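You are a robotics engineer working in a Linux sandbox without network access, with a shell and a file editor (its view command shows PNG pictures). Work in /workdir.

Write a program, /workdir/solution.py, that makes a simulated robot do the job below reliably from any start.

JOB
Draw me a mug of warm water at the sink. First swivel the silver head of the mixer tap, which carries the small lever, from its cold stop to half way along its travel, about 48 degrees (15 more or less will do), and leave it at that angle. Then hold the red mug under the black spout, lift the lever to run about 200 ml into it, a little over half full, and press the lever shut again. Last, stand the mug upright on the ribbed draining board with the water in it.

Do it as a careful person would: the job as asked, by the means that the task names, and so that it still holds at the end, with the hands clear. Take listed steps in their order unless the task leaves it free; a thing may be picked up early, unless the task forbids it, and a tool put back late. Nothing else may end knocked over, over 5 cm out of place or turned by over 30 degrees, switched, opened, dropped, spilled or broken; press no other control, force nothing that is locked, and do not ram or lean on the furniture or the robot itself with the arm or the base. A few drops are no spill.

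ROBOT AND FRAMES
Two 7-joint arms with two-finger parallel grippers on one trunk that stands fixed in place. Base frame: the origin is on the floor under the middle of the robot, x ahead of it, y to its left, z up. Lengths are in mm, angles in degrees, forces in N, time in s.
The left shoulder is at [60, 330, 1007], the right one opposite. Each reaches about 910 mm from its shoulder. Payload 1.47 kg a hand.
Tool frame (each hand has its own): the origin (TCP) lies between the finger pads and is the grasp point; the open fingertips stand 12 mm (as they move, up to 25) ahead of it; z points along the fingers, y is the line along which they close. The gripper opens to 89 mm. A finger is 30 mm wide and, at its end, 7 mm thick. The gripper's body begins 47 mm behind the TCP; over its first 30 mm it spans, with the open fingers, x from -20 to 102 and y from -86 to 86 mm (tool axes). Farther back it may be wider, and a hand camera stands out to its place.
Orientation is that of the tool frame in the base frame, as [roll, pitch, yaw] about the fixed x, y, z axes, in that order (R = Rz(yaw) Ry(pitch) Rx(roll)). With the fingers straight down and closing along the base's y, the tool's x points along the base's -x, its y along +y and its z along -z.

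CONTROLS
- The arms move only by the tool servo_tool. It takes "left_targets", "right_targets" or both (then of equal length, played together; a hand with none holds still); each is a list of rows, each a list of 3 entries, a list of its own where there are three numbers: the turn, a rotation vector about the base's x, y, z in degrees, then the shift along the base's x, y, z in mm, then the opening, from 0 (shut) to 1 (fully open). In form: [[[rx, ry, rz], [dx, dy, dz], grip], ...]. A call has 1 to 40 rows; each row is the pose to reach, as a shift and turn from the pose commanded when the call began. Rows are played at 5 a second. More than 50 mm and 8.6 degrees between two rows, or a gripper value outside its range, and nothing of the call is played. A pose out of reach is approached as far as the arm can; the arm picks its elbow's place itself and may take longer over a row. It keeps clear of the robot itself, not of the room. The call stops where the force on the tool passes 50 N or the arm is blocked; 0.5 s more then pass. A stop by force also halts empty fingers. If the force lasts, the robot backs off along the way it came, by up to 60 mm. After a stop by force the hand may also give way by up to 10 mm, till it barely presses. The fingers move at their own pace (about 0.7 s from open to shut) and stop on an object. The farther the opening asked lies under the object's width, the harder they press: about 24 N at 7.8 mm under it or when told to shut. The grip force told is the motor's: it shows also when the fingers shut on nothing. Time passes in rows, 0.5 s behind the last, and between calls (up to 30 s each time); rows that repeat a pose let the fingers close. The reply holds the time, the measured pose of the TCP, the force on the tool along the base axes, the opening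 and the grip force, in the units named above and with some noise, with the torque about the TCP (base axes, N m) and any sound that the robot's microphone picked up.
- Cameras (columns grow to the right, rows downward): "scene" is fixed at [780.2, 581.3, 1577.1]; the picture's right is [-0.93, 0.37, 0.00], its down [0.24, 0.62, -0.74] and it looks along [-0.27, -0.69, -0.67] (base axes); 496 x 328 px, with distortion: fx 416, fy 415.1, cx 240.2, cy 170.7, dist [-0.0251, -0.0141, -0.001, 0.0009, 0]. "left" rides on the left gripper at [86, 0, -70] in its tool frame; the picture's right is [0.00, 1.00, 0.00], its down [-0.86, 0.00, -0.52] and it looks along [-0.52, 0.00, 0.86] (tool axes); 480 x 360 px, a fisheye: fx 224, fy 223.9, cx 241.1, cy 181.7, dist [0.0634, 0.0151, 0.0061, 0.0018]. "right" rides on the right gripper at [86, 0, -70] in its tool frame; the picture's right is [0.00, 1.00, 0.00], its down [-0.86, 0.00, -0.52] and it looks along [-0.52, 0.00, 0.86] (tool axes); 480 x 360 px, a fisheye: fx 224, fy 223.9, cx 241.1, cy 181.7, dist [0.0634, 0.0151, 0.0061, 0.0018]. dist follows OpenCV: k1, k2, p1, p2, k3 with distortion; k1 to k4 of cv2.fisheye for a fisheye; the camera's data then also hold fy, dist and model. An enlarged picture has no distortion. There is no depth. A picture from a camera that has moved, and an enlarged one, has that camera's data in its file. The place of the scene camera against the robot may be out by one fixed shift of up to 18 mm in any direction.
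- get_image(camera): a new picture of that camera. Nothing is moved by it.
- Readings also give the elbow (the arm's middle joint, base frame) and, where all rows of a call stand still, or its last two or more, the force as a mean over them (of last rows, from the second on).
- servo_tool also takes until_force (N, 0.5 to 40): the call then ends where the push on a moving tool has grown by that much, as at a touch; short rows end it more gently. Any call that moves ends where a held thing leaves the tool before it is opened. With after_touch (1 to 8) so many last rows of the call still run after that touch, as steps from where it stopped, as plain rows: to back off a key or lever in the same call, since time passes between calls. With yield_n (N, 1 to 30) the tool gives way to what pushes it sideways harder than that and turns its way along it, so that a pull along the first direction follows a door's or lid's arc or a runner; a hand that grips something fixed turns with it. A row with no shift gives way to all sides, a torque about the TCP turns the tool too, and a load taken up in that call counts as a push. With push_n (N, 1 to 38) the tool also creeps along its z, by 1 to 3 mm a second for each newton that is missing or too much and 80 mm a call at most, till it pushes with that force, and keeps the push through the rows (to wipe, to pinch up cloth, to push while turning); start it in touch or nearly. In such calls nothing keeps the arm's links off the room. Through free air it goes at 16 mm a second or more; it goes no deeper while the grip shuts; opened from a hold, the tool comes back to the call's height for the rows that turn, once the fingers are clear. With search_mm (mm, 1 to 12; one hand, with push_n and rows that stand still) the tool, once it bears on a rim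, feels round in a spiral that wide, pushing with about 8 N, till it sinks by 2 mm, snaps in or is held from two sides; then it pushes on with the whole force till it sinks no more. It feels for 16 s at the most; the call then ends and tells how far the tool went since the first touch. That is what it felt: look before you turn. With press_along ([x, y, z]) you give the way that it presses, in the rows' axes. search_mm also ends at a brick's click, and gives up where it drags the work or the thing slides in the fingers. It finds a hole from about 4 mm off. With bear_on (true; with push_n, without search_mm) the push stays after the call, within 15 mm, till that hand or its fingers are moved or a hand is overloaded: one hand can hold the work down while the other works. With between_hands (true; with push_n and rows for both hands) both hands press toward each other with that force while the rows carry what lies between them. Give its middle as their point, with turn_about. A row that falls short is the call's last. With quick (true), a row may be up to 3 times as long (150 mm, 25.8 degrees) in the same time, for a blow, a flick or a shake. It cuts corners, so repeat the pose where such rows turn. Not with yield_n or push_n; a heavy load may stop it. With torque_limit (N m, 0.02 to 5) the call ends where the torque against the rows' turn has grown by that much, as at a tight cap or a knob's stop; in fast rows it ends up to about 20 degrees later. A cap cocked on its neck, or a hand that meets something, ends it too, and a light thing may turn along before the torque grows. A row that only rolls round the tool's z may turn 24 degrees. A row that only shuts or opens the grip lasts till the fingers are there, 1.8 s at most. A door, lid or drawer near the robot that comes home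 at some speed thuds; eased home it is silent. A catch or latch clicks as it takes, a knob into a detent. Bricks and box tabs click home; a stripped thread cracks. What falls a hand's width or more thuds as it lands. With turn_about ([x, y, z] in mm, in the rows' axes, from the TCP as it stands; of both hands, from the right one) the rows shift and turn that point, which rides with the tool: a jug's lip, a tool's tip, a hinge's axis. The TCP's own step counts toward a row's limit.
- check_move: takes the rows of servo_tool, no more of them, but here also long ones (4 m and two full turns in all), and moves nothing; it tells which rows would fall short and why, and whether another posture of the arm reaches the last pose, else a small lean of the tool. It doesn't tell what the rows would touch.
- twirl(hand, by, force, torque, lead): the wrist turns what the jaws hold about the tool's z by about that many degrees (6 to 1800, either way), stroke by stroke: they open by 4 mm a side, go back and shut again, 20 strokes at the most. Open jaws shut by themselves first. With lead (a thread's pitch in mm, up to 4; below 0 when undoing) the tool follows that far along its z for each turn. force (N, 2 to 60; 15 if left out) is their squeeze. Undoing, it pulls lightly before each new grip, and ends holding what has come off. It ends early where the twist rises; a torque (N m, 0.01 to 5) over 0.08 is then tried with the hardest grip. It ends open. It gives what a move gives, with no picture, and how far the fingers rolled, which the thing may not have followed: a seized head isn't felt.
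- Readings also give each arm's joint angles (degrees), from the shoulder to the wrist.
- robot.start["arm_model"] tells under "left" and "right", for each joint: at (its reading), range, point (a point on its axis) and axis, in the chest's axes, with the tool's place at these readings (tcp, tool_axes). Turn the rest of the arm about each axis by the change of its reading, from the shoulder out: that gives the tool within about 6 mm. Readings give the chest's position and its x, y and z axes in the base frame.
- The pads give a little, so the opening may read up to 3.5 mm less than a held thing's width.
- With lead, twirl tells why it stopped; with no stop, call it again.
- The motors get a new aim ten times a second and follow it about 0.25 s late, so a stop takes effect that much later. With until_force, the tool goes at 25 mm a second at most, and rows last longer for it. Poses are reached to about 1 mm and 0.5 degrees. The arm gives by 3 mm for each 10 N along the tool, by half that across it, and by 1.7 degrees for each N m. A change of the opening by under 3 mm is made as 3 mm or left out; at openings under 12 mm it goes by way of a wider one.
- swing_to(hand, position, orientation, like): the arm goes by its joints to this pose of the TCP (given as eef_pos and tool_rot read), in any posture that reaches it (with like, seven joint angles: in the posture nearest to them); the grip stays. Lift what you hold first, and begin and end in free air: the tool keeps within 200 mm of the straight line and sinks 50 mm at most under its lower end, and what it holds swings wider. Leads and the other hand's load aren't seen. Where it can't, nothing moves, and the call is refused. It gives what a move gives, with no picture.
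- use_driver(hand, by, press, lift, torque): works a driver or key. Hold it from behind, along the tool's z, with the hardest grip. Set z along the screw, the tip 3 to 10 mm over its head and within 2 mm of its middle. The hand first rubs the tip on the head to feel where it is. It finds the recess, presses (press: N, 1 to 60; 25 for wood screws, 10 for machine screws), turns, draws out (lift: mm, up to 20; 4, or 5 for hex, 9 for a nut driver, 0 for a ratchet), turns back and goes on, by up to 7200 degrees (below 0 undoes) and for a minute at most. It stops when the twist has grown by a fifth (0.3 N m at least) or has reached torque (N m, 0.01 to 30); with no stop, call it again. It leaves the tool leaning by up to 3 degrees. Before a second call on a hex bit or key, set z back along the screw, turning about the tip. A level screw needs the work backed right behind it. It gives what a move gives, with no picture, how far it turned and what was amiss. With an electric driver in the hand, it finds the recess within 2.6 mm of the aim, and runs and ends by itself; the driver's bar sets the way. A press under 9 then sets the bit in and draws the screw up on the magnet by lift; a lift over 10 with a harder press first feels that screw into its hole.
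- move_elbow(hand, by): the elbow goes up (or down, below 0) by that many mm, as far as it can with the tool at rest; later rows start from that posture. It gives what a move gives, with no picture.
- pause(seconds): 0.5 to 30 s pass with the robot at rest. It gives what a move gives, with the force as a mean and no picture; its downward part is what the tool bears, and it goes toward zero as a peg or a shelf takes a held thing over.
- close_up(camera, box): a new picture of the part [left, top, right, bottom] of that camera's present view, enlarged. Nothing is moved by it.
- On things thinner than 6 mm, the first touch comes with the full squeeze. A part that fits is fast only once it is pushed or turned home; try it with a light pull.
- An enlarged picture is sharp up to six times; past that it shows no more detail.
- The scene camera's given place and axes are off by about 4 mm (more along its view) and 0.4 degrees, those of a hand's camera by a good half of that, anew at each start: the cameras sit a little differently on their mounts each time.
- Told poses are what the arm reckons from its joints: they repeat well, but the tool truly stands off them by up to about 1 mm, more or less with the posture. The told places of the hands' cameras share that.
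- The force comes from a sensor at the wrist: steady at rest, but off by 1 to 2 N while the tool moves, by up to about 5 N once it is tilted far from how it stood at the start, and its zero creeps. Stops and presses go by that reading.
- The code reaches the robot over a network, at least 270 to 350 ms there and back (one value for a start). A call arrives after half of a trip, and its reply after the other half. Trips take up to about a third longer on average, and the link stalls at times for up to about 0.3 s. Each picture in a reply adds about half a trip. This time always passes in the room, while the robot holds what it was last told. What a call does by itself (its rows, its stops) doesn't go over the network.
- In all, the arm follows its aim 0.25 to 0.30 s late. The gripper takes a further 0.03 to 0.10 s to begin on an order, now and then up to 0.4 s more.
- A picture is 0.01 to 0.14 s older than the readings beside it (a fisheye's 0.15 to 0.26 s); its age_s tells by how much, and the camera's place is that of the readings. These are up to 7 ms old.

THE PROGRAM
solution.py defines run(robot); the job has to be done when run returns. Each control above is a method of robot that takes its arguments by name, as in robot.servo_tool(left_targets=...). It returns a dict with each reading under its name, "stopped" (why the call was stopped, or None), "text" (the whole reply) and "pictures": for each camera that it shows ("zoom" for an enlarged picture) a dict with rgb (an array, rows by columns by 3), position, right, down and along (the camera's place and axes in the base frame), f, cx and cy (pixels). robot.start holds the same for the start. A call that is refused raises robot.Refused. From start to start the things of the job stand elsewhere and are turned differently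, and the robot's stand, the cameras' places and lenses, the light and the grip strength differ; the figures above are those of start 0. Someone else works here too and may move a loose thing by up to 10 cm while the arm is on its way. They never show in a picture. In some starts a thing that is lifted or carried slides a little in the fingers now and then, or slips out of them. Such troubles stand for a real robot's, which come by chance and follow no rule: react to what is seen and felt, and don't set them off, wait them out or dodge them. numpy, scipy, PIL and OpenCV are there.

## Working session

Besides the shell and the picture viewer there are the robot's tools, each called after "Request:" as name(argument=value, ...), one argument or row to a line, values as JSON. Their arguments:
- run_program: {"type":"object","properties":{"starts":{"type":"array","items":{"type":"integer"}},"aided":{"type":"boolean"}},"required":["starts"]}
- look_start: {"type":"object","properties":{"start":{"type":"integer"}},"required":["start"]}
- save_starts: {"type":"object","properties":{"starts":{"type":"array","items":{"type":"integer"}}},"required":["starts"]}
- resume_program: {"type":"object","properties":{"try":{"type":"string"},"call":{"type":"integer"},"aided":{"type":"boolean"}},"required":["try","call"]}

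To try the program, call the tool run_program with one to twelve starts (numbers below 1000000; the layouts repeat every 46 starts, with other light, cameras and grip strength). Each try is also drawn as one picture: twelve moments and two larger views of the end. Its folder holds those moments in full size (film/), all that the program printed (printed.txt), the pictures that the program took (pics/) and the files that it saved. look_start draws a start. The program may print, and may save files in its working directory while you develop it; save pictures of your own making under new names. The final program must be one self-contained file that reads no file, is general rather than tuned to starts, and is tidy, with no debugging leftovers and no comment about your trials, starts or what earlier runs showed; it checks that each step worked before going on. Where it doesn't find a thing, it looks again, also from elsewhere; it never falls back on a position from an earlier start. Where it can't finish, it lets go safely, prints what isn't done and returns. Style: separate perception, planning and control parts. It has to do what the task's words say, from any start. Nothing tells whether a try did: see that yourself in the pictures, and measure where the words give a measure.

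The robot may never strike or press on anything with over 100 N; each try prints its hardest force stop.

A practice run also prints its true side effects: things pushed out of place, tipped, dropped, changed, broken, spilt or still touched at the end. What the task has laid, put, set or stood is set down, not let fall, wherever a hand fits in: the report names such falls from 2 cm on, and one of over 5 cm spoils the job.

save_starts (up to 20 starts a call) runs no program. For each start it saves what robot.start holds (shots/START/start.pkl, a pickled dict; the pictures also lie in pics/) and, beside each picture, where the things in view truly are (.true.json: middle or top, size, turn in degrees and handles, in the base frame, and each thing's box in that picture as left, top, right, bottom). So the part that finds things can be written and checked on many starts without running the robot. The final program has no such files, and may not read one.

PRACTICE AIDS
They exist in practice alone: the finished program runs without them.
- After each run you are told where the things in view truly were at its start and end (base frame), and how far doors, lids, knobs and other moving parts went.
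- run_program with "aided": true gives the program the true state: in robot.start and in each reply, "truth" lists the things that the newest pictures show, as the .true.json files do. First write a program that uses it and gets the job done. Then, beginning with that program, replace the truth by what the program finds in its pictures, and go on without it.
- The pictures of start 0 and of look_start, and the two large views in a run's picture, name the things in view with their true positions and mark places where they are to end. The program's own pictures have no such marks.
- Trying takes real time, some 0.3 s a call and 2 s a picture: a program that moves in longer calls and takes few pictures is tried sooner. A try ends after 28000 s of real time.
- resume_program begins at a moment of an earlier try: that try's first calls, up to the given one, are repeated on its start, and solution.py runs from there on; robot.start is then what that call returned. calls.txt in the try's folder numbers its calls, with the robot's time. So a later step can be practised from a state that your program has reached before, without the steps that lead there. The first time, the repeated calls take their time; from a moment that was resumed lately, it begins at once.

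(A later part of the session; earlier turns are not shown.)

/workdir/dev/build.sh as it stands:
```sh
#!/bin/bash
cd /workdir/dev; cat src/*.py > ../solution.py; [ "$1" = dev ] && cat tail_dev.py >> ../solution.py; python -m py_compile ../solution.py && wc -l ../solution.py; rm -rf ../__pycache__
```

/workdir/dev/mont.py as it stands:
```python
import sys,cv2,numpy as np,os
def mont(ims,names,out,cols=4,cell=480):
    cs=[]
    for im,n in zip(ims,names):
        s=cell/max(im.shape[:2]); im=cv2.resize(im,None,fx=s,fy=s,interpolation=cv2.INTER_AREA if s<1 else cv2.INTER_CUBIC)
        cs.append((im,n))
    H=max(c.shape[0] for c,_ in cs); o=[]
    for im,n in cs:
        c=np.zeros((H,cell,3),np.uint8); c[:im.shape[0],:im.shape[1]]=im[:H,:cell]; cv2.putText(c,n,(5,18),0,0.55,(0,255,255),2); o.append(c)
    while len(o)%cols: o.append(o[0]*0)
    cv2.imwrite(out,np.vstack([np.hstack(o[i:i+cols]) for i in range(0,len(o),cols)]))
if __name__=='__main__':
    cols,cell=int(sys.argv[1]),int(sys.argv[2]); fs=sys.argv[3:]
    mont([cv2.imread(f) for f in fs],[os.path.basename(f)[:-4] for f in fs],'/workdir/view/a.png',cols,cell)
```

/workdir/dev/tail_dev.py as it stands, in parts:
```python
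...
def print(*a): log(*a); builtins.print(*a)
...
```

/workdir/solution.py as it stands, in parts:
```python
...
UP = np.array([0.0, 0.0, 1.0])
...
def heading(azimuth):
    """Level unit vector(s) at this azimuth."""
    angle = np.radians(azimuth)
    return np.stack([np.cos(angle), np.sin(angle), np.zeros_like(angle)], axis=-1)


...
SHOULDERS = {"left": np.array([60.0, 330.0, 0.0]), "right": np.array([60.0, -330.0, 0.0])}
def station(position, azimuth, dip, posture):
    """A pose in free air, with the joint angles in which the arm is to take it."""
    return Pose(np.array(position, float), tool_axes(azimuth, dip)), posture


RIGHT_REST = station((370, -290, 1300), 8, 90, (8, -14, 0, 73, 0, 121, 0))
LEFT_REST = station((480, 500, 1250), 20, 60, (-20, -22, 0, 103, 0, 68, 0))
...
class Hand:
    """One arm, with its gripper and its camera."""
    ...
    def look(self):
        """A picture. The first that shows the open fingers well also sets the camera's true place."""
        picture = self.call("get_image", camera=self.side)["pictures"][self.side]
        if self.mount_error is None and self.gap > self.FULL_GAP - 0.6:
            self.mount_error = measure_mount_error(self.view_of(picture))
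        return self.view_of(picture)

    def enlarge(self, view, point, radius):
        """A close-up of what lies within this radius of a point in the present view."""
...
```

Request:
run_program(
  starts=[82,83,84,85,86,87,88,89,90,91,92,93],
)

```text
start 82: the program ran to its end; ended at 157 s after 93 calls; force stops 0; side effects: none; picture: runs/027_start82/film.png
truly, at the start (base frame, mm): tap heat knob middle [697.0, -11.0, 926.0], turned to -0.0 degrees (shut 0.0, open 95.0); mug middle [389.0, 198.0, 907.0], turned -87.0 degrees; draining board top [365.0, 185.0, 860.0], turned -90.0 degrees; tap spout middle [643.0, -64.0, 1106.0], turned to 0.0 degrees (shut -100.0, open 60.0); sponge middle [533.0, 136.0, 880.0]; sponge cloth middle [531.0, 126.0, 865.0], its own corners [[475.0, 217.0, 862.0], [469.0, 38.0, 862.0], [477.0, 39.0, 866.0], [483.0, 218.0, 866.0]], 53% lying open; small burner cap middle [405.0, 499.0, 864.0], turned -90.0 degrees; pan support middle [405.0, 499.0, 862.0], turned -90.0 degrees; oven knob middle [237.0, 425.0, 790.0], turned to 0.0 degrees (shut 0.0, open 240.0); tap lever middle [699.0, -53.0, 961.0], turned to 0.0 degrees (shut 0.0, open 30.0)
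truly, at the end (base frame, mm): tap heat knob middle [697.0, -11.0, 926.0], turned to 52.6 degrees (shut 0.0, open 95.0); mug middle [375.0, 229.0, 907.0], turned 61.0 degrees; draining board top [365.0, 185.0, 860.0], turned -90.0 degrees; pot lid middle [660.0, 499.0, 995.0], turned -90.0 degrees; glass cooker lid middle [804.0, 649.0, 1171.0], turned to 90.0 degrees (shut 0.0, open 91.0); belly pot middle [660.0, 499.0, 927.0], turned -138.0 degrees; small burner cap middle [405.0, 499.0, 864.0], turned -90.0 degrees; pan support middle [405.0, 499.0, 862.0], turned -90.0 degrees; tap spout middle [643.0, -64.0, 1106.0], turned to 0.0 degrees (shut -100.0, open 60.0); pan support middle [660.0, 499.0, 862.0], turned -90.0 degrees
truly, parts that move: tap heat knob turns from 0 (shut) to 95 (open) degrees: -0 at the start, -0 to 53.5 on the way, 52.6 at the end; tap spout turns from -100 (shut) to 60 (open) degrees: 0 at the start, 0 to 0 on the way, 0 at the end; oven knob turns from 0 (shut) to 240 (open) degrees: 0 at the start, 0 to 0 on the way, 0 at the end; tap lever turns from 0 (shut) to 30 (open) degrees: 0 at the start, 0 to 6.9 on the way, 0 at the end; glass cooker lid turns from 0 (shut) to 91 (open) degrees: 90 at the start, 90 to 90 on the way, 90 at the end; dish spray trigger turns from 0 (shut) to 20 (open) degrees: -0 at the start, -0 to -0 on the way, -0 at the end; hand soap pump slides from 0 (shut) to 11 (open) mm: -0 at the start, -0 to -0 on the way, -0 at the end
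The head stands 53 degrees from its cold stop.
The mug stands on the draining board with 194 ml in it.

start 83: the program ran to its end; ended at 154 s after 93 calls; force stops 0; side effects: none; picture: runs/027_start83/film.png
truly, at the start (base frame, mm): tap heat knob middle [747.0, -61.0, 926.0], turned to -0.0 degrees (shut 0.0, open 95.0); mug middle [397.0, 179.0, 907.0], turned -64.0 degrees; draining board top [415.0, 135.0, 860.0], turned -90.0 degrees; tap spout middle [693.0, -114.0, 1106.0], turned to 0.0 degrees (shut -100.0, open 60.0); sponge middle [583.0, 86.0, 880.0]; sponge cloth middle [581.0, 76.0, 865.0], its own corners [[525.0, 167.0, 862.0], [519.0, -12.0, 862.0], [527.0, -11.0, 866.0], [533.0, 168.0, 866.0]], 53% lying open; tap lever middle [749.0, -104.0, 961.0], turned to 0.0 degrees (shut 0.0, open 30.0)
truly, at the end (base frame, mm): tap heat knob middle [747.0, -61.0, 926.0], turned to 49.0 degrees (shut 0.0, open 95.0); mug middle [427.0, 190.0, 907.0], turned 55.0 degrees; draining board top [415.0, 135.0, 860.0], turned -90.0 degrees; pot lid middle [710.0, 449.0, 995.0], turned -90.0 degrees; small burner cap middle [455.0, 449.0, 864.0], turned -90.0 degrees; pan support middle [455.0, 449.0, 862.0], turned -90.0 degrees; glass cooker lid middle [854.0, 599.0, 1171.0], turned to 90.0 degrees (shut 0.0, open 91.0); belly pot middle [710.0, 449.0, 927.0], turned -138.0 degrees; tap spout middle [693.0, -114.0, 1106.0], turned to 0.0 degrees (shut -100.0, open 60.0)
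truly, parts that move: tap heat knob turns from 0 (shut) to 95 (open) degrees: -0 at the start, -0 to 50.2 on the way, 49 at the end; tap spout turns from -100 (shut) to 60 (open) degrees: 0 at the start, 0 to 0 on the way, 0 at the end; tap lever turns from 0 (shut) to 30 (open) degrees: 0 at the start, 0 to 7.2 on the way, -0 at the end; glass cooker lid turns from 0 (shut) to 91 (open) degrees: 90 at the start, 90 to 90 on the way, 90 at the end; dish spray trigger turns from 0 (shut) to 20 (open) degrees: -0 at the start, -0 to -0 on the way, -0 at the end; hand soap pump slides from 0 (shut) to 11 (open) mm: -0 at the start, -0 to -0 on the way, -0 at the end; oven knob turns from 0 (shut) to 240 (open) degrees: 0 at the start, 0 to 0 on the way, 0 at the end
The head stands 49 degrees from its cold stop.
The mug stands on the draining board with 200 ml in it.

start 84: the program ran to its end; ended at 168 s after 95 calls; force stops 0; side effects: none; picture: runs/027_start84/film.png
truly, at the start (base frame, mm): tap heat knob middle [797.0, -111.0, 926.0], turned to -0.0 degrees (shut 0.0, open 95.0); mug middle [487.0, 177.0, 907.0], turned -76.0 degrees; draining board top [465.0, 85.0, 860.0], turned -90.0 degrees; tap spout middle [743.0, -164.0, 1106.0], turned to 0.0 degrees (shut -100.0, open 60.0); sponge middle [633.0, 36.0, 880.0]; sponge cloth middle [631.0, 26.0, 865.0], its own corners [[575.0, 117.0, 862.0], [569.0, -62.0, 862.0], [577.0, -61.0, 866.0], [583.0, 118.0, 866.0]], 53% lying open
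truly, at the end (base frame, mm): tap heat knob middle [797.0, -111.0, 926.0], turned to 50.3 degrees (shut 0.0, open 95.0); mug middle [480.0, 142.0, 907.0], turned 48.0 degrees; draining board top [465.0, 85.0, 860.0], turned -90.0 degrees; small burner cap middle [505.0, 399.0, 864.0], turned -90.0 degrees; pot lid middle [760.0, 399.0, 995.0], turned -90.0 degrees; pan support middle [505.0, 399.0, 862.0], turned -90.0 degrees; glass cooker lid middle [904.0, 549.0, 1171.0], turned to 90.0 degrees (shut 0.0, open 91.0); tap spout middle [743.0, -164.0, 1106.0], turned to 0.0 degrees (shut -100.0, open 60.0); large burner cap middle [505.0, 709.0, 864.0], turned -90.0 degrees; pan support middle [505.0, 709.0, 862.0], turned -90.0 degrees; belly pot middle [760.0, 399.0, 927.0], turned -138.0 degrees
truly, parts that move: tap heat knob turns from 0 (shut) to 95 (open) degrees: -0 at the start, -0 to 51.6 on the way, 50.3 at the end; tap spout turns from -100 (shut) to 60 (open) degrees: 0 at the start, 0 to 0 on the way, 0 at the end; glass cooker lid turns from 0 (shut) to 91 (open) degrees: 90 at the start, 90 to 90 on the way, 90 at the end; tap lever turns from 0 (shut) to 30 (open) degrees: 0 at the start, 0 to 7.5 on the way, -0 at the end; dish spray trigger turns from 0 (shut) to 20 (open) degrees: -0 at the start, -0 to -0 on the way, -0 at the end; hand soap pump slides from 0 (shut) to 11 (open) mm: -0 at the start, -0 to -0 on the way, -0 at the end; oven knob turns from 0 (shut) to 240 (open) degrees: 0 at the start, 0 to 0 on the way, 0 at the end; back right ring knob turns from 0 (shut) to 160 (open) degrees: 0 at the start, 0 to 0 on the way, 0 at the end
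The head stands 50 degrees from its cold stop.
Trying again: the mug has moved.
The mug stands on the draining board with 194 ml in it.

start 85: the program ran to its end; ended at 159 s after 93 calls; force stops 0; side effects: none; picture: runs/027_start85/film.png
truly, at the start (base frame, mm): tap heat knob middle [747.0, -61.0, 926.0], turned to -0.0 degrees (shut 0.0, open 95.0); mug middle [360.0, 207.0, 907.0], turned -1.0 degrees; draining board top [415.0, 135.0, 860.0], turned -90.0 degrees; tap spout middle [693.0, -114.0, 1106.0], turned to 0.0 degrees (shut -100.0, open 60.0); sponge middle [583.0, 86.0, 880.0]; sponge cloth middle [581.0, 76.0, 865.0], its own corners [[525.0, 167.0, 862.0], [519.0, -12.0, 862.0], [527.0, -11.0, 866.0], [533.0, 168.0, 866.0]], 53% lying open; tap lever middle [749.0, -104.0, 961.0], turned to 0.0 degrees (shut 0.0, open 30.0)
truly, at the end (base frame, mm): tap heat knob middle [747.0, -61.0, 926.0], turned to 51.1 degrees (shut 0.0, open 95.0); mug middle [427.0, 196.0, 907.0], turned 58.0 degrees; draining board top [415.0, 135.0, 860.0], turned -90.0 degrees; pot lid middle [710.0, 449.0, 995.0], turned -90.0 degrees; small burner cap middle [455.0, 449.0, 864.0], turned -90.0 degrees; glass cooker lid middle [854.0, 599.0, 1171.0], turned to 90.0 degrees (shut 0.0, open 91.0); pan support middle [455.0, 449.0, 862.0], turned -90.0 degrees; belly pot middle [710.0, 449.0, 927.0], turned -138.0 degrees; tap spout middle [693.0, -114.0, 1106.0], turned to 0.0 degrees (shut -100.0, open 60.0)
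truly, parts that move: tap heat knob turns from 0 (shut) to 95 (open) degrees: -0 at the start, -0 to 52.6 on the way, 51.1 at the end; tap spout turns from -100 (shut) to 60 (open) degrees: 0 at the start, 0 to 0 on the way, 0 at the end; tap lever turns from 0 (shut) to 30 (open) degrees: 0 at the start, 0 to 6.7 on the way, -0 at the end; glass cooker lid turns from 0 (shut) to 91 (open) degrees: 90 at the start, 90 to 90 on the way, 90 at the end; dish spray trigger turns from 0 (shut) to 20 (open) degrees: -0 at the start, -0 to -0 on the way, -0 at the end; hand soap pump slides from 0 (shut) to 11 (open) mm: -0 at the start, -0 to -0 on the way, -0 at the end; oven knob turns from 0 (shut) to 240 (open) degrees: 0 at the start, 0 to 0 on the way, 0 at the end; back right ring knob turns from 0 (shut) to 160 (open) degrees: 0 at the start, 0 to 0 on the way, 0 at the end
The head stands 51 degrees from its cold stop.
The mug stands on the draining board with 194 ml in it.

start 86: the program ran to its end; ended at 160 s after 91 calls; force stops 0; side effects: tea towel is still touched; picture: runs/027_start86/film.png
truly, at the start (base frame, mm): tap heat knob middle [847.0, -60.0, 926.0], turned to -0.0 degrees (shut 0.0, open 95.0); mug middle [499.0, 73.0, 907.0], turned 164.0 degrees; draining board top [515.0, 135.0, 860.0], turned -90.0 degrees; tap spout middle [793.0, -114.0, 1106.0], turned to 0.0 degrees (shut -100.0, open 60.0)
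truly, at the end (base frame, mm): tap heat knob middle [847.0, -60.0, 926.0], turned to 48.4 degrees (shut 0.0, open 95.0); mug middle [528.0, 103.0, 907.0], turned 46.0 degrees; draining board top [515.0, 135.0, 860.0], turned -90.0 degrees; small burner cap middle [555.0, 449.0, 864.0], turned -90.0 degrees; pan support middle [555.0, 449.0, 862.0], turned -90.0 degrees; pot lid middle [810.0, 449.0, 995.0], turned -90.0 degrees
truly, parts that move: tap heat knob turns from 0 (shut) to 95 (open) degrees: -0 at the start, -0 to 50.1 on the way, 48.4 at the end; tap spout turns from -100 (shut) to 60 (open) degrees: 0 at the start, 0 to 0 on the way, 0 at the end; tap lever turns from 0 (shut) to 30 (open) degrees: 0 at the start, 0 to 7.6 on the way, -0 at the end; dish spray trigger turns from 0 (shut) to 20 (open) degrees: -0 at the start, -0 to -0 on the way, -0 at the end; hand soap pump slides from 0 (shut) to 11 (open) mm: -0 at the start, -0 to -0 on the way, -0 at the end; oven knob turns from 0 (shut) to 240 (open) degrees: 0 at the start, 0 to 0 on the way, 0 at the end
The head stands 49 degrees from its cold stop.
The mug stands on the draining board with 204 ml in it.

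start 87: the program ran to its end; ended at 164 s after 101 calls; force stops 0; side effects: none; picture: runs/027_start87/film.png
truly, at the start (base frame, mm): tap heat knob middle [797.0, -61.0, 926.0], turned to -0.0 degrees (shut 0.0, open 95.0); mug middle [432.0, 38.0, 907.0], turned -158.0 degrees; draining board top [465.0, 135.0, 860.0], turned -90.0 degrees; tap spout middle [743.0, -114.0, 1106.0], turned to 0.0 degrees (shut -100.0, open 60.0); sponge middle [633.0, 86.0, 880.0]; sponge cloth middle [631.0, 76.0, 865.0], its own corners [[575.0, 167.0, 862.0], [569.0, -12.0, 862.0], [577.0, -11.0, 866.0], [583.0, 168.0, 866.0]], 53% lying open
truly, at the end (base frame, mm): tap heat knob middle [797.0, -61.0, 926.0], turned to 49.4 degrees (shut 0.0, open 95.0); mug middle [478.0, 146.0, 907.0], turned 49.0 degrees; draining board top [465.0, 135.0, 860.0], turned -90.0 degrees; small burner cap middle [505.0, 449.0, 864.0], turned -90.0 degrees; pot lid middle [760.0, 449.0, 995.0], turned -90.0 degrees; pan support middle [505.0, 449.0, 862.0], turned -90.0 degrees; belly pot middle [760.0, 449.0, 927.0], turned -138.0 degrees; glass cooker lid middle [904.0, 599.0, 1171.0], turned to 90.0 degrees (shut 0.0, open 91.0)
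truly, parts that move: tap heat knob turns from 0 (shut) to 95 (open) degrees: -0 at the start, -0 to 50.5 on the way, 49.4 at the end; tap spout turns from -100 (shut) to 60 (open) degrees: 0 at the start, 0 to 0 on the way, 0 at the end; tap lever turns from 0 (shut) to 30 (open) degrees: 0 at the start, 0 to 7.5 on the way, -0 at the end; dish spray trigger turns from 0 (shut) to 20 (open) degrees: -0 at the start, -0 to -0 on the way, -0 at the end; hand soap pump slides from 0 (shut) to 11 (open) mm: -0 at the start, -0 to -0 on the way, -0 at the end; oven knob turns from 0 (shut) to 240 (open) degrees: 0 at the start, 0 to 0 on the way, 0 at the end; glass cooker lid turns from 0 (shut) to 91 (open) degrees: 90 at the start, 90 to 90 on the way, 90 at the end
The head stands 50 degrees from its cold stop.
Trying again: the mug has moved.
The mug stands on the draining board with 202 ml in it.

start 88: the program ran to its end; ended at 155 s after 91 calls; force stops 0; side effects: none; picture: runs/027_start88/film.png
truly, at the start (base frame, mm): tap heat knob middle [747.0, -111.0, 926.0], turned to -0.0 degrees (shut 0.0, open 95.0); mug middle [385.0, 69.0, 907.0], turned 43.0 degrees; draining board top [415.0, 85.0, 860.0], turned -90.0 degrees; tap spout middle [693.0, -164.0, 1106.0], turned to 0.0 degrees (shut -100.0, open 60.0); sponge middle [583.0, 36.0, 880.0]; sponge cloth middle [581.0, 26.0, 865.0], its own corners [[525.0, 117.0, 862.0], [519.0, -62.0, 862.0], [527.0, -61.0, 866.0], [533.0, 118.0, 866.0]], 53% lying open; small burner cap middle [455.0, 399.0, 864.0], turned -90.0 degrees; pan support middle [455.0, 399.0, 862.0], turned -90.0 degrees; tap lever middle [749.0, -154.0, 961.0], turned to 0.0 degrees (shut 0.0,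 open 30.0)
truly, at the end (base frame, mm): tap heat knob middle [747.0, -111.0, 926.0], turned to 48.8 degrees (shut 0.0, open 95.0); mug middle [425.0, 158.0, 907.0], turned 54.0 degrees; draining board top [415.0, 85.0, 860.0], turned -90.0 degrees; pot lid middle [710.0, 399.0, 995.0], turned -90.0 degrees; glass cooker lid middle [854.0, 549.0, 1171.0], turned to 90.0 degrees (shut 0.0, open 91.0); tap spout middle [693.0, -164.0, 1106.0], turned to 0.0 degrees (shut -100.0, open 60.0); small burner cap middle [455.0, 399.0, 864.0], turned -90.0 degrees; pan support middle [455.0, 399.0, 862.0], turned -90.0 degrees; belly pot middle [710.0, 399.0, 927.0], turned -138.0 degrees; large burner cap middle [455.0, 709.0, 864.0], turned -90.0 degrees; pan support middle [455.0, 709.0, 862.0], turned -90.0 degrees
truly, parts that move: tap heat knob turns from 0 (shut) to 95 (open) degrees: -0 at the start, -0 to 50 on the way, 48.8 at the end; tap spout turns from -100 (shut) to 60 (open) degrees: 0 at the start, 0 to 0 on the way, 0 at the end; tap lever turns from 0 (shut) to 30 (open) degrees: 0 at the start, 0 to 7.2 on the way, 0 at the end; glass cooker lid turns from 0 (shut) to 91 (open) degrees: 90 at the start, 90 to 90 on the way, 90 at the end; dish spray trigger turns from 0 (shut) to 20 (open) degrees: -0 at the start, -0 to -0 on the way, -0 at the end; hand soap pump slides from 0 (shut) to 11 (open) mm: -0 at the start, -0 to -0 on the way, -0 at the end; oven knob turns from 0 (shut) to 240 (open) degrees: 0 at the start, 0 to 0 on the way, 0 at the end
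The head stands 49 degrees from its cold stop.
The mug stands on the draining board with 194 ml in it.

start 89: the program ran to its end; ended at 170 s after 99 calls; force stops 0; side effects: tea towel is still touched; picture: runs/027_start89/film.png
truly, at the start (base frame, mm): tap heat knob middle [847.0, -61.0, 926.0], turned to -0.0 degrees (shut 0.0, open 95.0); mug middle [505.0, 130.0, 907.0], turned 173.0 degrees; draining board top [515.0, 135.0, 860.0], turned -90.0 degrees; tap spout middle [793.0, -114.0, 1106.0], turned to 0.0 degrees (shut -100.0, open 60.0)
truly, at the end (base frame, mm): tap heat knob middle [847.0, -61.0, 926.0], turned to 49.0 degrees (shut 0.0, open 95.0); mug middle [530.0, 101.0, 907.0], turned 44.0 degrees; draining board top [515.0, 135.0, 860.0], turned -90.0 degrees; small burner cap middle [555.0, 449.0, 864.0], turned -90.0 degrees; pan support middle [555.0, 449.0, 862.0], turned -90.0 degrees; pot lid middle [810.0, 449.0, 995.0], turned -90.0 degrees
truly, parts that move: tap heat knob turns from 0 (shut) to 95 (open) degrees: -0 at the start, -0 to 50.7 on the way, 49 at the end; tap spout turns from -100 (shut) to 60 (open) degrees: 0 at the start, 0 to 0 on the way, 0 at the end; tap lever turns from 0 (shut) to 30 (open) degrees: 0 at the start, 0 to 8.1 on the way, 0 at the end; dish spray trigger turns from 0 (shut) to 20 (open) degrees: -0 at the start, -0 to -0 on the way, -0 at the end; hand soap pump slides from 0 (shut) to 11 (open) mm: -0 at the start, -0 to -0 on the way, -0 at the end; oven knob turns from 0 (shut) to 240 (open) degrees: 0 at the start, 0 to 0 on the way, 0 at the end
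The head stands 50 degrees from its cold stop.
Trying again: the mug has moved.
The mug stands on the draining board with 190 ml in it.

start 90: the program ran to its end; ended at 154 s after 87 calls; force stops 0; side effects: tea towel is still touched; picture: runs/027_start90/film.png
truly, at the start (base frame, mm): tap heat knob middle [847.0, -61.0, 926.0], turned to -0.0 degrees (shut 0.0, open 95.0); mug middle [494.0, 102.0, 907.0], turned -126.0 degrees; draining board top [515.0, 135.0, 860.0], turned -90.0 degrees; sponge middle [683.0, 86.0, 880.0]
truly, at the end (base frame, mm): tap heat knob middle [847.0, -61.0, 926.0], turned to 48.8 degrees (shut 0.0, open 95.0); mug middle [532.0, 104.0, 907.0], turned 43.0 degrees; draining board top [515.0, 135.0, 860.0], turned -90.0 degrees; small burner cap middle [555.0, 449.0, 864.0], turned -90.0 degrees; pan support middle [555.0, 449.0, 862.0], turned -90.0 degrees; pot lid middle [810.0, 449.0, 995.0], turned -90.0 degrees
truly, parts that move: tap heat knob turns from 0 (shut) to 95 (open) degrees: -0 at the start, -0 to 50.3 on the way, 48.8 at the end; tap spout turns from -100 (shut) to 60 (open) degrees: 0 at the start, 0 to 0 on the way, 0 at the end; tap lever turns from 0 (shut) to 30 (open) degrees: 0 at the start, 0 to 7.8 on the way, -0 at the end; dish spray trigger turns from 0 (shut) to 20 (open) degrees: -0 at the start, -0 to -0 on the way, -0 at the end; hand soap pump slides from 0 (shut) to 11 (open) mm: -0 at the start, -0 to -0 on the way, -0 at the end; oven knob turns from 0 (shut) to 240 (open) degrees: 0 at the start, 0 to 0 on the way, 0 at the end
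The head stands 49 degrees from its cold stop.
The mug stands on the draining board with 202 ml in it.

start 91: the program ran to its end; ended at 159 s after 87 calls; force stops 0; side effects: none; picture: runs/027_start91/film.png
truly, at the start (base frame, mm): tap heat knob middle [697.0, -10.0, 926.0], turned to -0.0 degrees (shut 0.0, open 95.0); mug middle [360.0, 76.0, 907.0], turned -131.0 degrees; draining board top [365.0, 185.0, 860.0], turned -90.0 degrees; tap spout middle [643.0, -64.0, 1106.0], turned to 0.0 degrees (shut -100.0, open 60.0); sponge middle [533.0, 136.0, 880.0]; sponge cloth middle [531.0, 126.0, 865.0], its own corners [[475.0, 217.0, 862.0], [469.0, 38.0, 862.0], [477.0, 40.0, 866.0], [483.0, 218.0, 866.0]], 53% lying open; tap lever middle [699.0, -53.0, 961.0], turned to 0.0 degrees (shut 0.0, open 30.0)
truly, at the end (base frame, mm): tap heat knob middle [697.0, -10.0, 926.0], turned to 48.9 degrees (shut 0.0, open 95.0); mug middle [373.0, 227.0, 907.0], turned 61.0 degrees; draining board top [365.0, 185.0, 860.0], turned -90.0 degrees; pot lid middle [660.0, 499.0, 995.0], turned -90.0 degrees; glass cooker lid middle [804.0, 649.0, 1171.0], turned to 90.0 degrees (shut 0.0, open 91.0); belly pot middle [660.0, 499.0, 927.0], turned -138.0 degrees; small burner cap middle [405.0, 499.0, 864.0], turned -90.0 degrees; pan support middle [405.0, 499.0, 862.0], turned -90.0 degrees; tap spout middle [643.0, -64.0, 1106.0], turned to 0.0 degrees (shut -100.0, open 60.0); pan support middle [660.0, 499.0, 862.0], turned -90.0 degrees
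truly, parts that move: tap heat knob turns from 0 (shut) to 95 (open) degrees: -0 at the start, -0 to 50.1 on the way, 48.9 at the end; tap spout turns from -100 (shut) to 60 (open) degrees: 0 at the start, 0 to 0 on the way, 0 at the end; tap lever turns from 0 (shut) to 30 (open) degrees: 0 at the start, 0 to 7.4 on the way, 0 at the end; glass cooker lid turns from 0 (shut) to 91 (open) degrees: 90 at the start, 90 to 90 on the way, 90 at the end; dish spray trigger turns from 0 (shut) to 20 (open) degrees: -0 at the start, -0 to -0 on the way, -0 at the end; hand soap pump slides from 0 (shut) to 11 (open) mm: -0 at the start, -0 to -0 on the way, -0 at the end; oven knob turns from 0 (shut) to 240 (open) degrees: 0 at the start, 0 to 0 on the way, 0 at the end
The head stands 49 degrees from its cold stop.
The mug stands on the draining board with 202 ml in it.

start 92: the program ran to its end; ended at 132 s after 75 calls; force stops 0; side effects: tea towel is still touched; picture: runs/027_start92/film.png
truly, at the start (base frame, mm): tap heat knob middle [847.0, -61.0, 926.0], turned to -0.0 degrees (shut 0.0, open 95.0); mug middle [494.0, 131.0, 907.0], turned 57.0 degrees; draining board top [515.0, 135.0, 860.0], turned -90.0 degrees; tap spout middle [793.0, -114.0, 1106.0], turned to 0.0 degrees (shut -100.0, open 60.0)
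truly, at the end (base frame, mm): tap heat knob middle [847.0, -61.0, 926.0], turned to 49.3 degrees (shut 0.0, open 95.0); mug middle [530.0, 103.0, 907.0], turned 53.0 degrees; draining board top [515.0, 135.0, 860.0], turned -90.0 degrees; small burner cap middle [555.0, 449.0, 864.0], turned -90.0 degrees; pan support middle [555.0, 449.0, 862.0], turned -90.0 degrees; pot lid middle [810.0, 449.0, 995.0], turned -90.0 degrees
truly, parts that move: tap heat knob turns from 0 (shut) to 95 (open) degrees: -0 at the start, -0 to 50.7 on the way, 49.3 at the end; tap spout turns from -100 (shut) to 60 (open) degrees: 0 at the start, 0 to 0 on the way, 0 at the end; tap lever turns from 0 (shut) to 30 (open) degrees: 0 at the start, 0 to 8 on the way, -0 at the end; dish spray trigger turns from 0 (shut) to 20 (open) degrees: -0 at the start, -0 to -0 on the way, -0 at the end; hand soap pump slides from 0 (shut) to 11 (open) mm: -0 at the start, -0 to -0 on the way, -0 at the end; oven knob turns from 0 (shut) to 240 (open) degrees: 0 at the start, 0 to 0 on the way, 0 at the end
The head stands 50 degrees from its cold stop.
The mug stands on the draining board with 202 ml in it.

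start 93: the program ran to its end; ended at 163 s after 91 calls; force stops 0; side effects: none; picture: runs/027_start93/film.png
truly, at the start (base frame, mm): tap heat knob middle [747.0, -61.0, 926.0], turned to -0.0 degrees (shut 0.0, open 95.0); mug middle [426.0, 245.0, 907.0], turned 169.0 degrees; draining board top [415.0, 135.0, 860.0], turned -90.0 degrees; sponge middle [583.0, 86.0, 880.0]; tap spout middle [693.0, -114.0, 1106.0], turned to 0.0 degrees (shut -100.0, open 60.0); sponge cloth middle [581.0, 76.0, 865.0], its own corners [[525.0, 167.0, 862.0], [519.0, -12.0, 862.0], [527.0, -11.0, 866.0], [533.0, 168.0, 866.0]], 53% lying open; small burner cap middle [455.0, 449.0, 864.0], turned -90.0 degrees; pan support middle [455.0, 449.0, 862.0], turned -90.0 degrees
truly, at the end (base frame, mm): tap heat knob middle [747.0, -61.0, 926.0], turned to 50.3 degrees (shut 0.0, open 95.0); mug middle [429.0, 195.0, 907.0], turned 53.0 degrees; draining board top [415.0, 135.0, 860.0], turned -90.0 degrees; pot lid middle [710.0, 449.0, 995.0], turned -90.0 degrees; small burner cap middle [455.0, 449.0, 864.0], turned -90.0 degrees; pan support middle [455.0, 449.0, 862.0], turned -90.0 degrees; glass cooker lid middle [854.0, 599.0, 1171.0], turned to 90.0 degrees (shut 0.0, open 91.0); belly pot middle [710.0, 449.0, 927.0], turned -138.0 degrees; tap spout middle [693.0, -114.0, 1106.0], turned to 0.0 degrees (shut -100.0, open 60.0)
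truly, parts that move: tap heat knob turns from 0 (shut) to 95 (open) degrees: -0 at the start, -0 to 51.6 on the way, 50.3 at the end; tap spout turns from -100 (shut) to 60 (open) degrees: 0 at the start, 0 to 0 on the way, 0 at the end; glass cooker lid turns from 0 (shut) to 91 (open) degrees: 90 at the start, 90 to 90 on the way, 90 at the end; tap lever turns from 0 (shut) to 30 (open) degrees: 0 at the start, 0 to 7.4 on the way, 0 at the end; dish spray trigger turns from 0 (shut) to 20 (open) degrees: -0 at the start, -0 to -0 on the way, -0 at the end; hand soap pump slides from 0 (shut) to 11 (open) mm: -0 at the start, -0 to -0 on the way, -0 at the end; oven knob turns from 0 (shut) to 240 (open) degrees: 0 at the start, 0 to 0 on the way, 0 at the end; back right ring knob turns from 0 (shut) to 160 (open) degrees: 0 at the start, 0 to 0 on the way, 0 at the end
The head stands 51 degrees from its cold stop.
The mug stands on the draining board with 192 ml in it.
```

```bash
cd /workdir; cat dev/src/{a_head,b_things,c_percept,d_plan,e_control}.py > solution.py; cat >> solution.py <<'E'

def run(robot):
    mug=[t for t in robot.start['truth'] if t['name']=='mug'][0]['centre']
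    right=Hand(robot,'right'); left=Hand(robot,'left')
    left.swing(*LEFT_REST)
    right.swing(*RIGHT_REST)
    v=right.look()
    right.enlarge(v,np.array([-60.,-470.,800.]),260.)
    k={73:0,130:1,102:2,131:3}[int(round(mug[1]))]
    swing,rad,z,j2=[(90,350,1300,-10),(60,620,1250,25),(30,620,1350,20),(120,330,1400,-10)][k]
    right.swing(*station(SHOULDERS['right']+rad*heading(swing)+z*UP,swing,90,(swing,j2,0,100,0,80,0)))
    v=right.look()
    right.enlarge(v,np.array([-60.,-470.,800.]),260.)
    print(k,right.reply['right_joint angles'])
E
```

```text
(no output)
```

Request:
run_program(
  starts=[86,89,90,92],
  aided=true,
)

```text
start 86: the program ran to its end; ended at 13 s after 7 calls; force stops 0; side effects: tea towel is still touched; picture: runs/028_start86/film.png
truly, at the start (base frame, mm): tap heat knob middle [847.0, -60.0, 926.0], turned to -0.0 degrees (shut 0.0, open 95.0); mug middle [499.0, 73.0, 907.0], turned 164.0 degrees; draining board top [515.0, 135.0, 860.0], turned -90.0 degrees; tap spout middle [793.0, -114.0, 1106.0], turned to 0.0 degrees (shut -100.0, open 60.0)
truly, at the end (base frame, mm): tap heat knob middle [847.0, -60.0, 926.0], turned to -0.0 degrees (shut 0.0, open 95.0); mug middle [499.0, 73.0, 907.0], turned 164.0 degrees; draining board top [515.0, 135.0, 860.0], turned -90.0 degrees; small burner cap middle [555.0, 449.0, 864.0], turned -90.0 degrees; pan support middle [555.0, 449.0, 862.0], turned -90.0 degrees; pot lid middle [810.0, 449.0, 995.0], turned -90.0 degrees
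truly, parts that move: tap heat knob turns from 0 (shut) to 95 (open) degrees: -0 at the start, -0 to -0 on the way, -0 at the end; tap spout turns from -100 (shut) to 60 (open) degrees: 0 at the start, 0 to 0 on the way, 0 at the end
0 [88.9, -6.2, 1.0, 65.2, 0.2, 121.1, 0.2]

start 89: the program crashed; ended at 9 s after 5 calls; force stops 0; side effects: tea towel is still touched; picture: runs/028_start89/film.png
truly, at the start (base frame, mm): tap heat knob middle [847.0, -61.0, 926.0], turned to -0.0 degrees (shut 0.0, open 95.0); mug middle [505.0, 130.0, 907.0], turned 173.0 degrees; draining board top [515.0, 135.0, 860.0], turned -90.0 degrees; tap spout middle [793.0, -114.0, 1106.0], turned to 0.0 degrees (shut -100.0, open 60.0)
truly, at the end (base frame, mm): tap heat knob middle [847.0, -61.0, 926.0], turned to -0.0 degrees (shut 0.0, open 95.0); mug middle [505.0, 130.0, 907.0], turned 173.0 degrees; draining board top [515.0, 135.0, 860.0], turned -90.0 degrees; small burner cap middle [555.0, 449.0, 864.0], turned -90.0 degrees; pan support middle [555.0, 449.0, 862.0], turned -90.0 degrees; pot lid middle [810.0, 449.0, 995.0], turned -90.0 degrees
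truly, parts that move: tap heat knob turns from 0 (shut) to 95 (open) degrees: -0 at the start, -0 to -0 on the way, -0 at the end; tap spout turns from -100 (shut) to 60 (open) degrees: 0 at the start, 0 to 0 on the way, 0 at the end
Traceback (most recent call last):
  File "solution.py", line 840, in run
    right.swing(*station(SHOULDERS['right']+rad*heading(swing)+z*UP,swing,90,(swing,j2,0,100,0,80,0)))
    ~~~~~~~~~~~^^^^^^^^^^^^^^^^^^^^^^^^^^^^^^^^^^^^^^^^^^^^^^^^^^^^^^^^^^^^^^^^^^^^^^^^^^^^^^^^^^^^^^^
  File "solution.py", line 759, in swing
    self.reply = self.call("swing_to", hand=self.side, position=pose.position.tolist(),
                 ~~~~~~~~~^^^^^^^^^^^^^^^^^^^^^^^^^^^^^^^^^^^^^^^^^^^^^^^^^^^^^^^^^^^^^
  File "solution.py", line 735, in call
    raise Failed(f"the {self.side} arm's {control} was refused: {refusal}") from None
<run_path>.Failed: the right arm's swing_to was refused: it found no way there; nothing moved

start 90: the program crashed; ended at 9 s after 5 calls; force stops 0; side effects: tea towel is still touched; picture: runs/028_start90/film.png
truly, at the start (base frame, mm): tap heat knob middle [847.0, -61.0, 926.0], turned to -0.0 degrees (shut 0.0, open 95.0); mug middle [494.0, 102.0, 907.0], turned -126.0 degrees; draining board top [515.0, 135.0, 860.0], turned -90.0 degrees; sponge middle [683.0, 86.0, 880.0]
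truly, at the end (base frame, mm): tap heat knob middle [847.0, -61.0, 926.0], turned to -0.0 degrees (shut 0.0, open 95.0); mug middle [494.0, 102.0, 907.0], turned -126.0 degrees; draining board top [515.0, 135.0, 860.0], turned -90.0 degrees; small burner cap middle [555.0, 449.0, 864.0], turned -90.0 degrees; pan support middle [555.0, 449.0, 862.0], turned -90.0 degrees; pot lid middle [810.0, 449.0, 995.0], turned -90.0 degrees
truly, parts that move: tap heat knob turns from 0 (shut) to 95 (open) degrees: -0 at the start, -0 to -0 on the way, -0 at the end
Traceback (most recent call last):
  File "solution.py", line 840, in run
    right.swing(*station(SHOULDERS['right']+rad*heading(swing)+z*UP,swing,90,(swing,j2,0,100,0,80,0)))
    ~~~~~~~~~~~^^^^^^^^^^^^^^^^^^^^^^^^^^^^^^^^^^^^^^^^^^^^^^^^^^^^^^^^^^^^^^^^^^^^^^^^^^^^^^^^^^^^^^^
  File "solution.py", line 759, in swing
    self.reply = self.call("swing_to", hand=self.side, position=pose.position.tolist(),
                 ~~~~~~~~~^^^^^^^^^^^^^^^^^^^^^^^^^^^^^^^^^^^^^^^^^^^^^^^^^^^^^^^^^^^^^
  File "solution.py", line 735, in call
    raise Failed(f"the {self.side} arm's {control} was refused: {refusal}") from None
<run_path>.Failed: the right arm's swing_to was refused: it found no way there; nothing moved

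start 92: the program crashed; ended at 9 s after 5 calls; force stops 0; side effects: tea towel is still touched; picture: runs/028_start92/film.png
truly, at the start (base frame, mm): tap heat knob middle [847.0, -61.0, 926.0], turned to -0.0 degrees (shut 0.0, open 95.0); mug middle [494.0, 131.0, 907.0], turned 57.0 degrees; draining board top [515.0, 135.0, 860.0], turned -90.0 degrees; tap spout middle [793.0, -114.0, 1106.0], turned to 0.0 degrees (shut -100.0, open 60.0)
truly, at the end (base frame, mm): tap heat knob middle [847.0, -61.0, 926.0], turned to -0.0 degrees (shut 0.0, open 95.0); mug middle [494.0, 131.0, 907.0], turned 57.0 degrees; draining board top [515.0, 135.0, 860.0], turned -90.0 degrees; small burner cap middle [555.0, 449.0, 864.0], turned -90.0 degrees; pan support middle [555.0, 449.0, 862.0], turned -90.0 degrees; pot lid middle [810.0, 449.0, 995.0], turned -90.0 degrees
truly, parts that move: tap heat knob turns from 0 (shut) to 95 (open) degrees: -0 at the start, -0 to -0 on the way, -0 at the end; tap spout turns from -100 (shut) to 60 (open) degrees: 0 at the start, 0 to 0 on the way, 0 at the end
Traceback (most recent call last):
  File "solution.py", line 840, in run
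    right.swing(*station(SHOULDERS['right']+rad*heading(swing)+z*UP,swing,90,(swing,j2,0,100,0,80,0)))
    ~~~~~~~~~~~^^^^^^^^^^^^^^^^^^^^^^^^^^^^^^^^^^^^^^^^^^^^^^^^^^^^^^^^^^^^^^^^^^^^^^^^^^^^^^^^^^^^^^^
  File "solution.py", line 759, in swing
    self.reply = self.call("swing_to", hand=self.side, position=pose.position.tolist(),
                 ~~~~~~~~~^^^^^^^^^^^^^^^^^^^^^^^^^^^^^^^^^^^^^^^^^^^^^^^^^^^^^^^^^^^^^
  File "solution.py", line 735, in call
    raise Failed(f"the {self.side} arm's {control} was refused: {refusal}") from None
<run_path>.Failed: the right arm's swing_to was refused: it found no way there; nothing moved
```

```bash
cd /workdir/dev; ./build.sh; cmp ../solution.py solution_022.py && echo same; cd ..; ls runs/028_start86/pics runs/028_start89/pics; python dev/mont.py 3 520 $(ls runs/028_start86/pics/*zoom.png runs/028_start89/pics/*zoom.png runs/028_start90/pics/*zoom.png runs/028_start92/pics/*zoom.png) runs/028_start86/film/$(ls runs/028_start86/film | tail -1)
```

```text
1287 ../solution.py
same
runs/028_start86/pics:
000_left.json
000_left.png
000_right.json
000_right.png
000_scene.json
000_scene.png
004_right.json
004_right.png
005_zoom.json
005_zoom.png
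007_right.json
007_right.png
008_zoom.json
008_zoom.png

runs/028_start89/pics:
000_left.json
000_left.png
000_right.json
000_right.png
000_scene.json
000_scene.png
004_right.json
004_right.png
005_zoom.json
005_zoom.png
```

View /workdir/view/a.png

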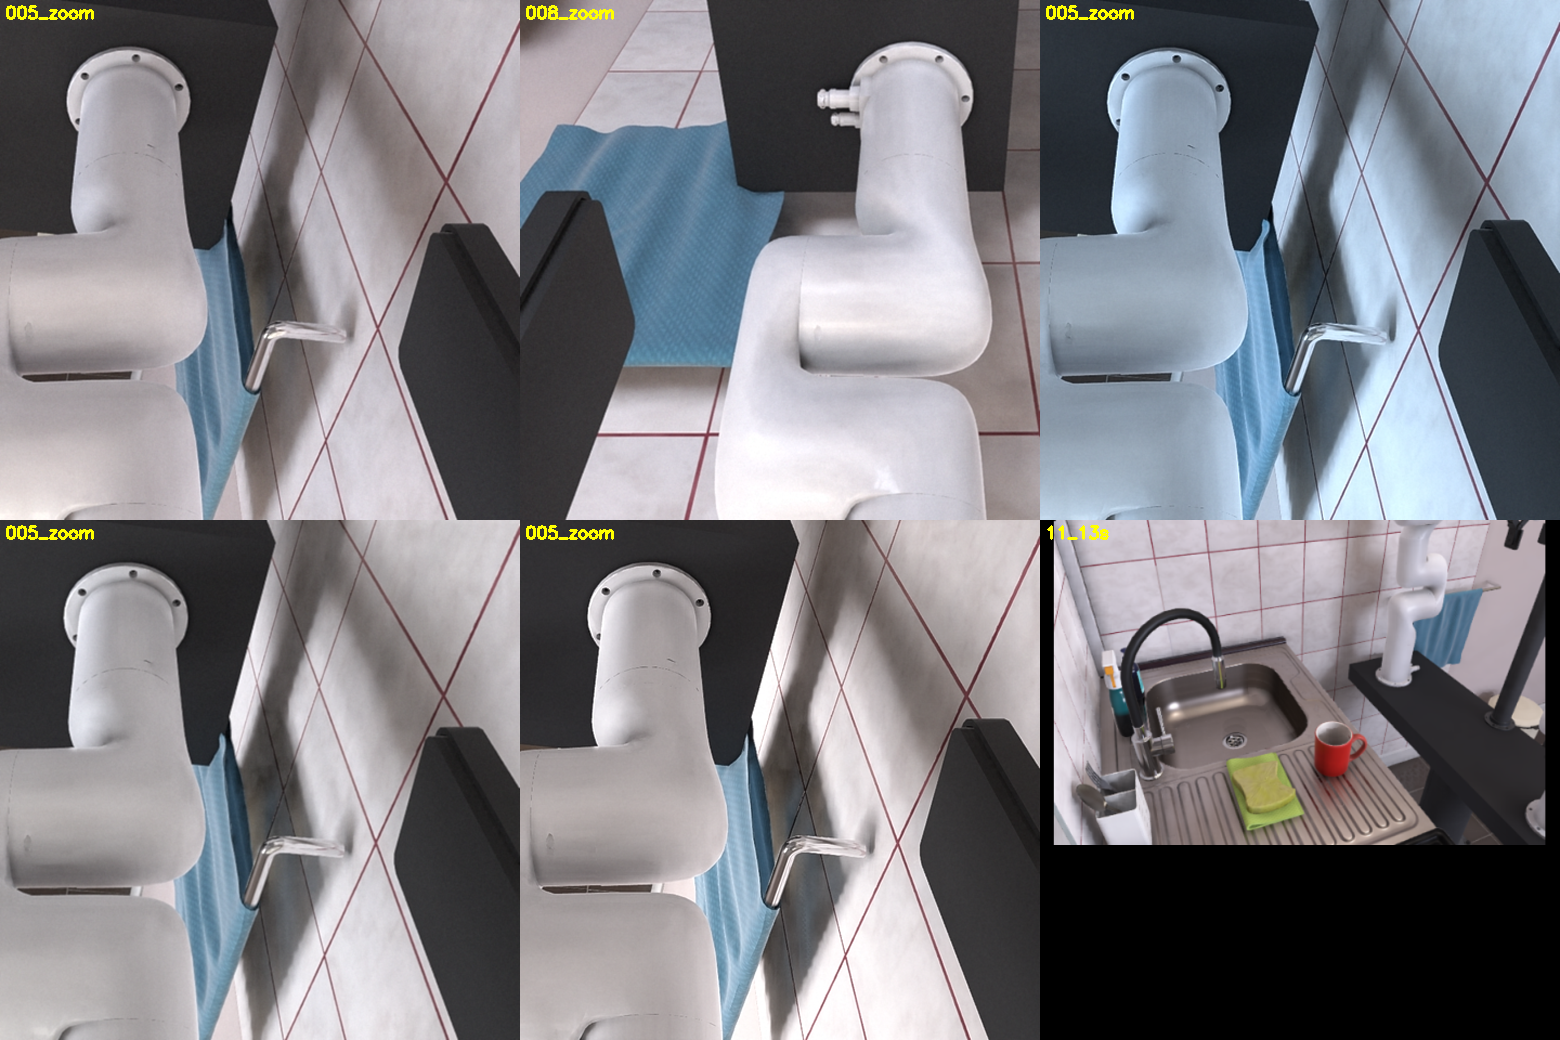

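```bash
cd /workdir/dev; cat tail_drop.py tail_drop2.py; ./build.sh dev; cat tail_drop.py tail_drop2.py >> ../solution.py
```

```text
# ---- dev only: let the mug go once on the way to the spout
_fill0=Job.fill_mug
def _fill(self):
    if getattr(self,'injected',0): return _fill0(self)
    self.injected=1
    r=self.right; tap=self.tap
    steps=r.steps_along([self.hold.carrying(rim) for rim in way_to_spout(tap)],24.0)
    seed=int(abs(r.robot.start['right_eef_pos'][0])*10)
    share=LO+(HI-LO)*np.random.default_rng(seed).random()
    k=min(int(share*len(steps)),len(steps)-1)
    log('drop row',k,'of',len(steps),steps[k].position-tap.at(0,0,0))
    rest=steps[k:k+1]
    r.play(steps[:k]+rest,[0.0]*k+[86.0]*len(rest))
    r.grip(86.0); r.grip(0.0)
    self.check_hold()
Job.fill_mug=_fill
_trace(Job,'search_bowl',lambda s,r:(r.middle-s.tap.at(0,0,0),round(azimuth_of(r.axis)),round(r.lean),s.right.robot.T['mug']))
LO,HI=0.42,1.08

# ---- dev only: per-start way of losing the mug
_fill1=Job.fill_mug
def _fill2(self):
    global LO,HI
    T=self.right.robot.start['truth']; yaw=int([t for t in T if t['name']=='mug'][0]['yaw'])
    plan=PLAN.get(yaw)
    if getattr(self,'injected',0) or plan is None: return _fill1(self)
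    if plan[0]=='drop': LO=HI=plan[1]; return _fill1(self)
    self.injected=1; r=self.right; tap=self.tap
    # stand it in the bowl with a steep regrip
    self.set_mug_down(); m=self.withdraw(self.place); midway=side_stations(m.rim)[0]
    r.swing(*midway); g=Pose(m.rim-24*UP,tool_axes(bearing('right',m.rim),70))
    r.move(g.backed(70)); r.move(g,step=10); r.grip(0.0); r.move(g.shifted(20*UP),step=10); r.move(midway[0]); r.swing(*RIGHT_REST); r.swing(*over_bowl(tap,plan[3]))
    if self.has_mug(r):
        p=Pose(tap.at(plan[1],plan[2],-202+71),tool_axes(plan[3],70))
        r.move(p.backed(60),p.shifted(12*UP),step=25); r.feel_toward(p.shifted(-15*UP),4.0,step=3.0)
    r.grip(89.0); r.move(r.aim.backed(60),over_bowl(tap,plan[3])[0]); r.swing(*RIGHT_REST)
    self.dropped=True
    raise Lost()
class Lost(Exception): pass
_serve0=Job.serve_mug
def _serve2(self,mug):
    cb,sd,wd=Job.carry_back,Job.set_mug_down,Job.withdraw
    try: _serve0(self,mug)
    except Lost: raise Failed('placed in the bowl')
Job.fill_mug=_fill2; Job.serve_mug=_serve2
PLAN={57:('drop',0.95),-6:('drop',0.76),74:('drop',0.94),169:('drop',0.2),107:('drop',0.3),-70:('drop',0.36),-34:('drop',0.42),-100:('drop',0.47),-169:('stand',-130,-140,30),-138:('stand',-250,-270,-20),37:('stand',-280,-110,60),-125:('stand',-110,-260,0)}
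1325 ../solution.py
```

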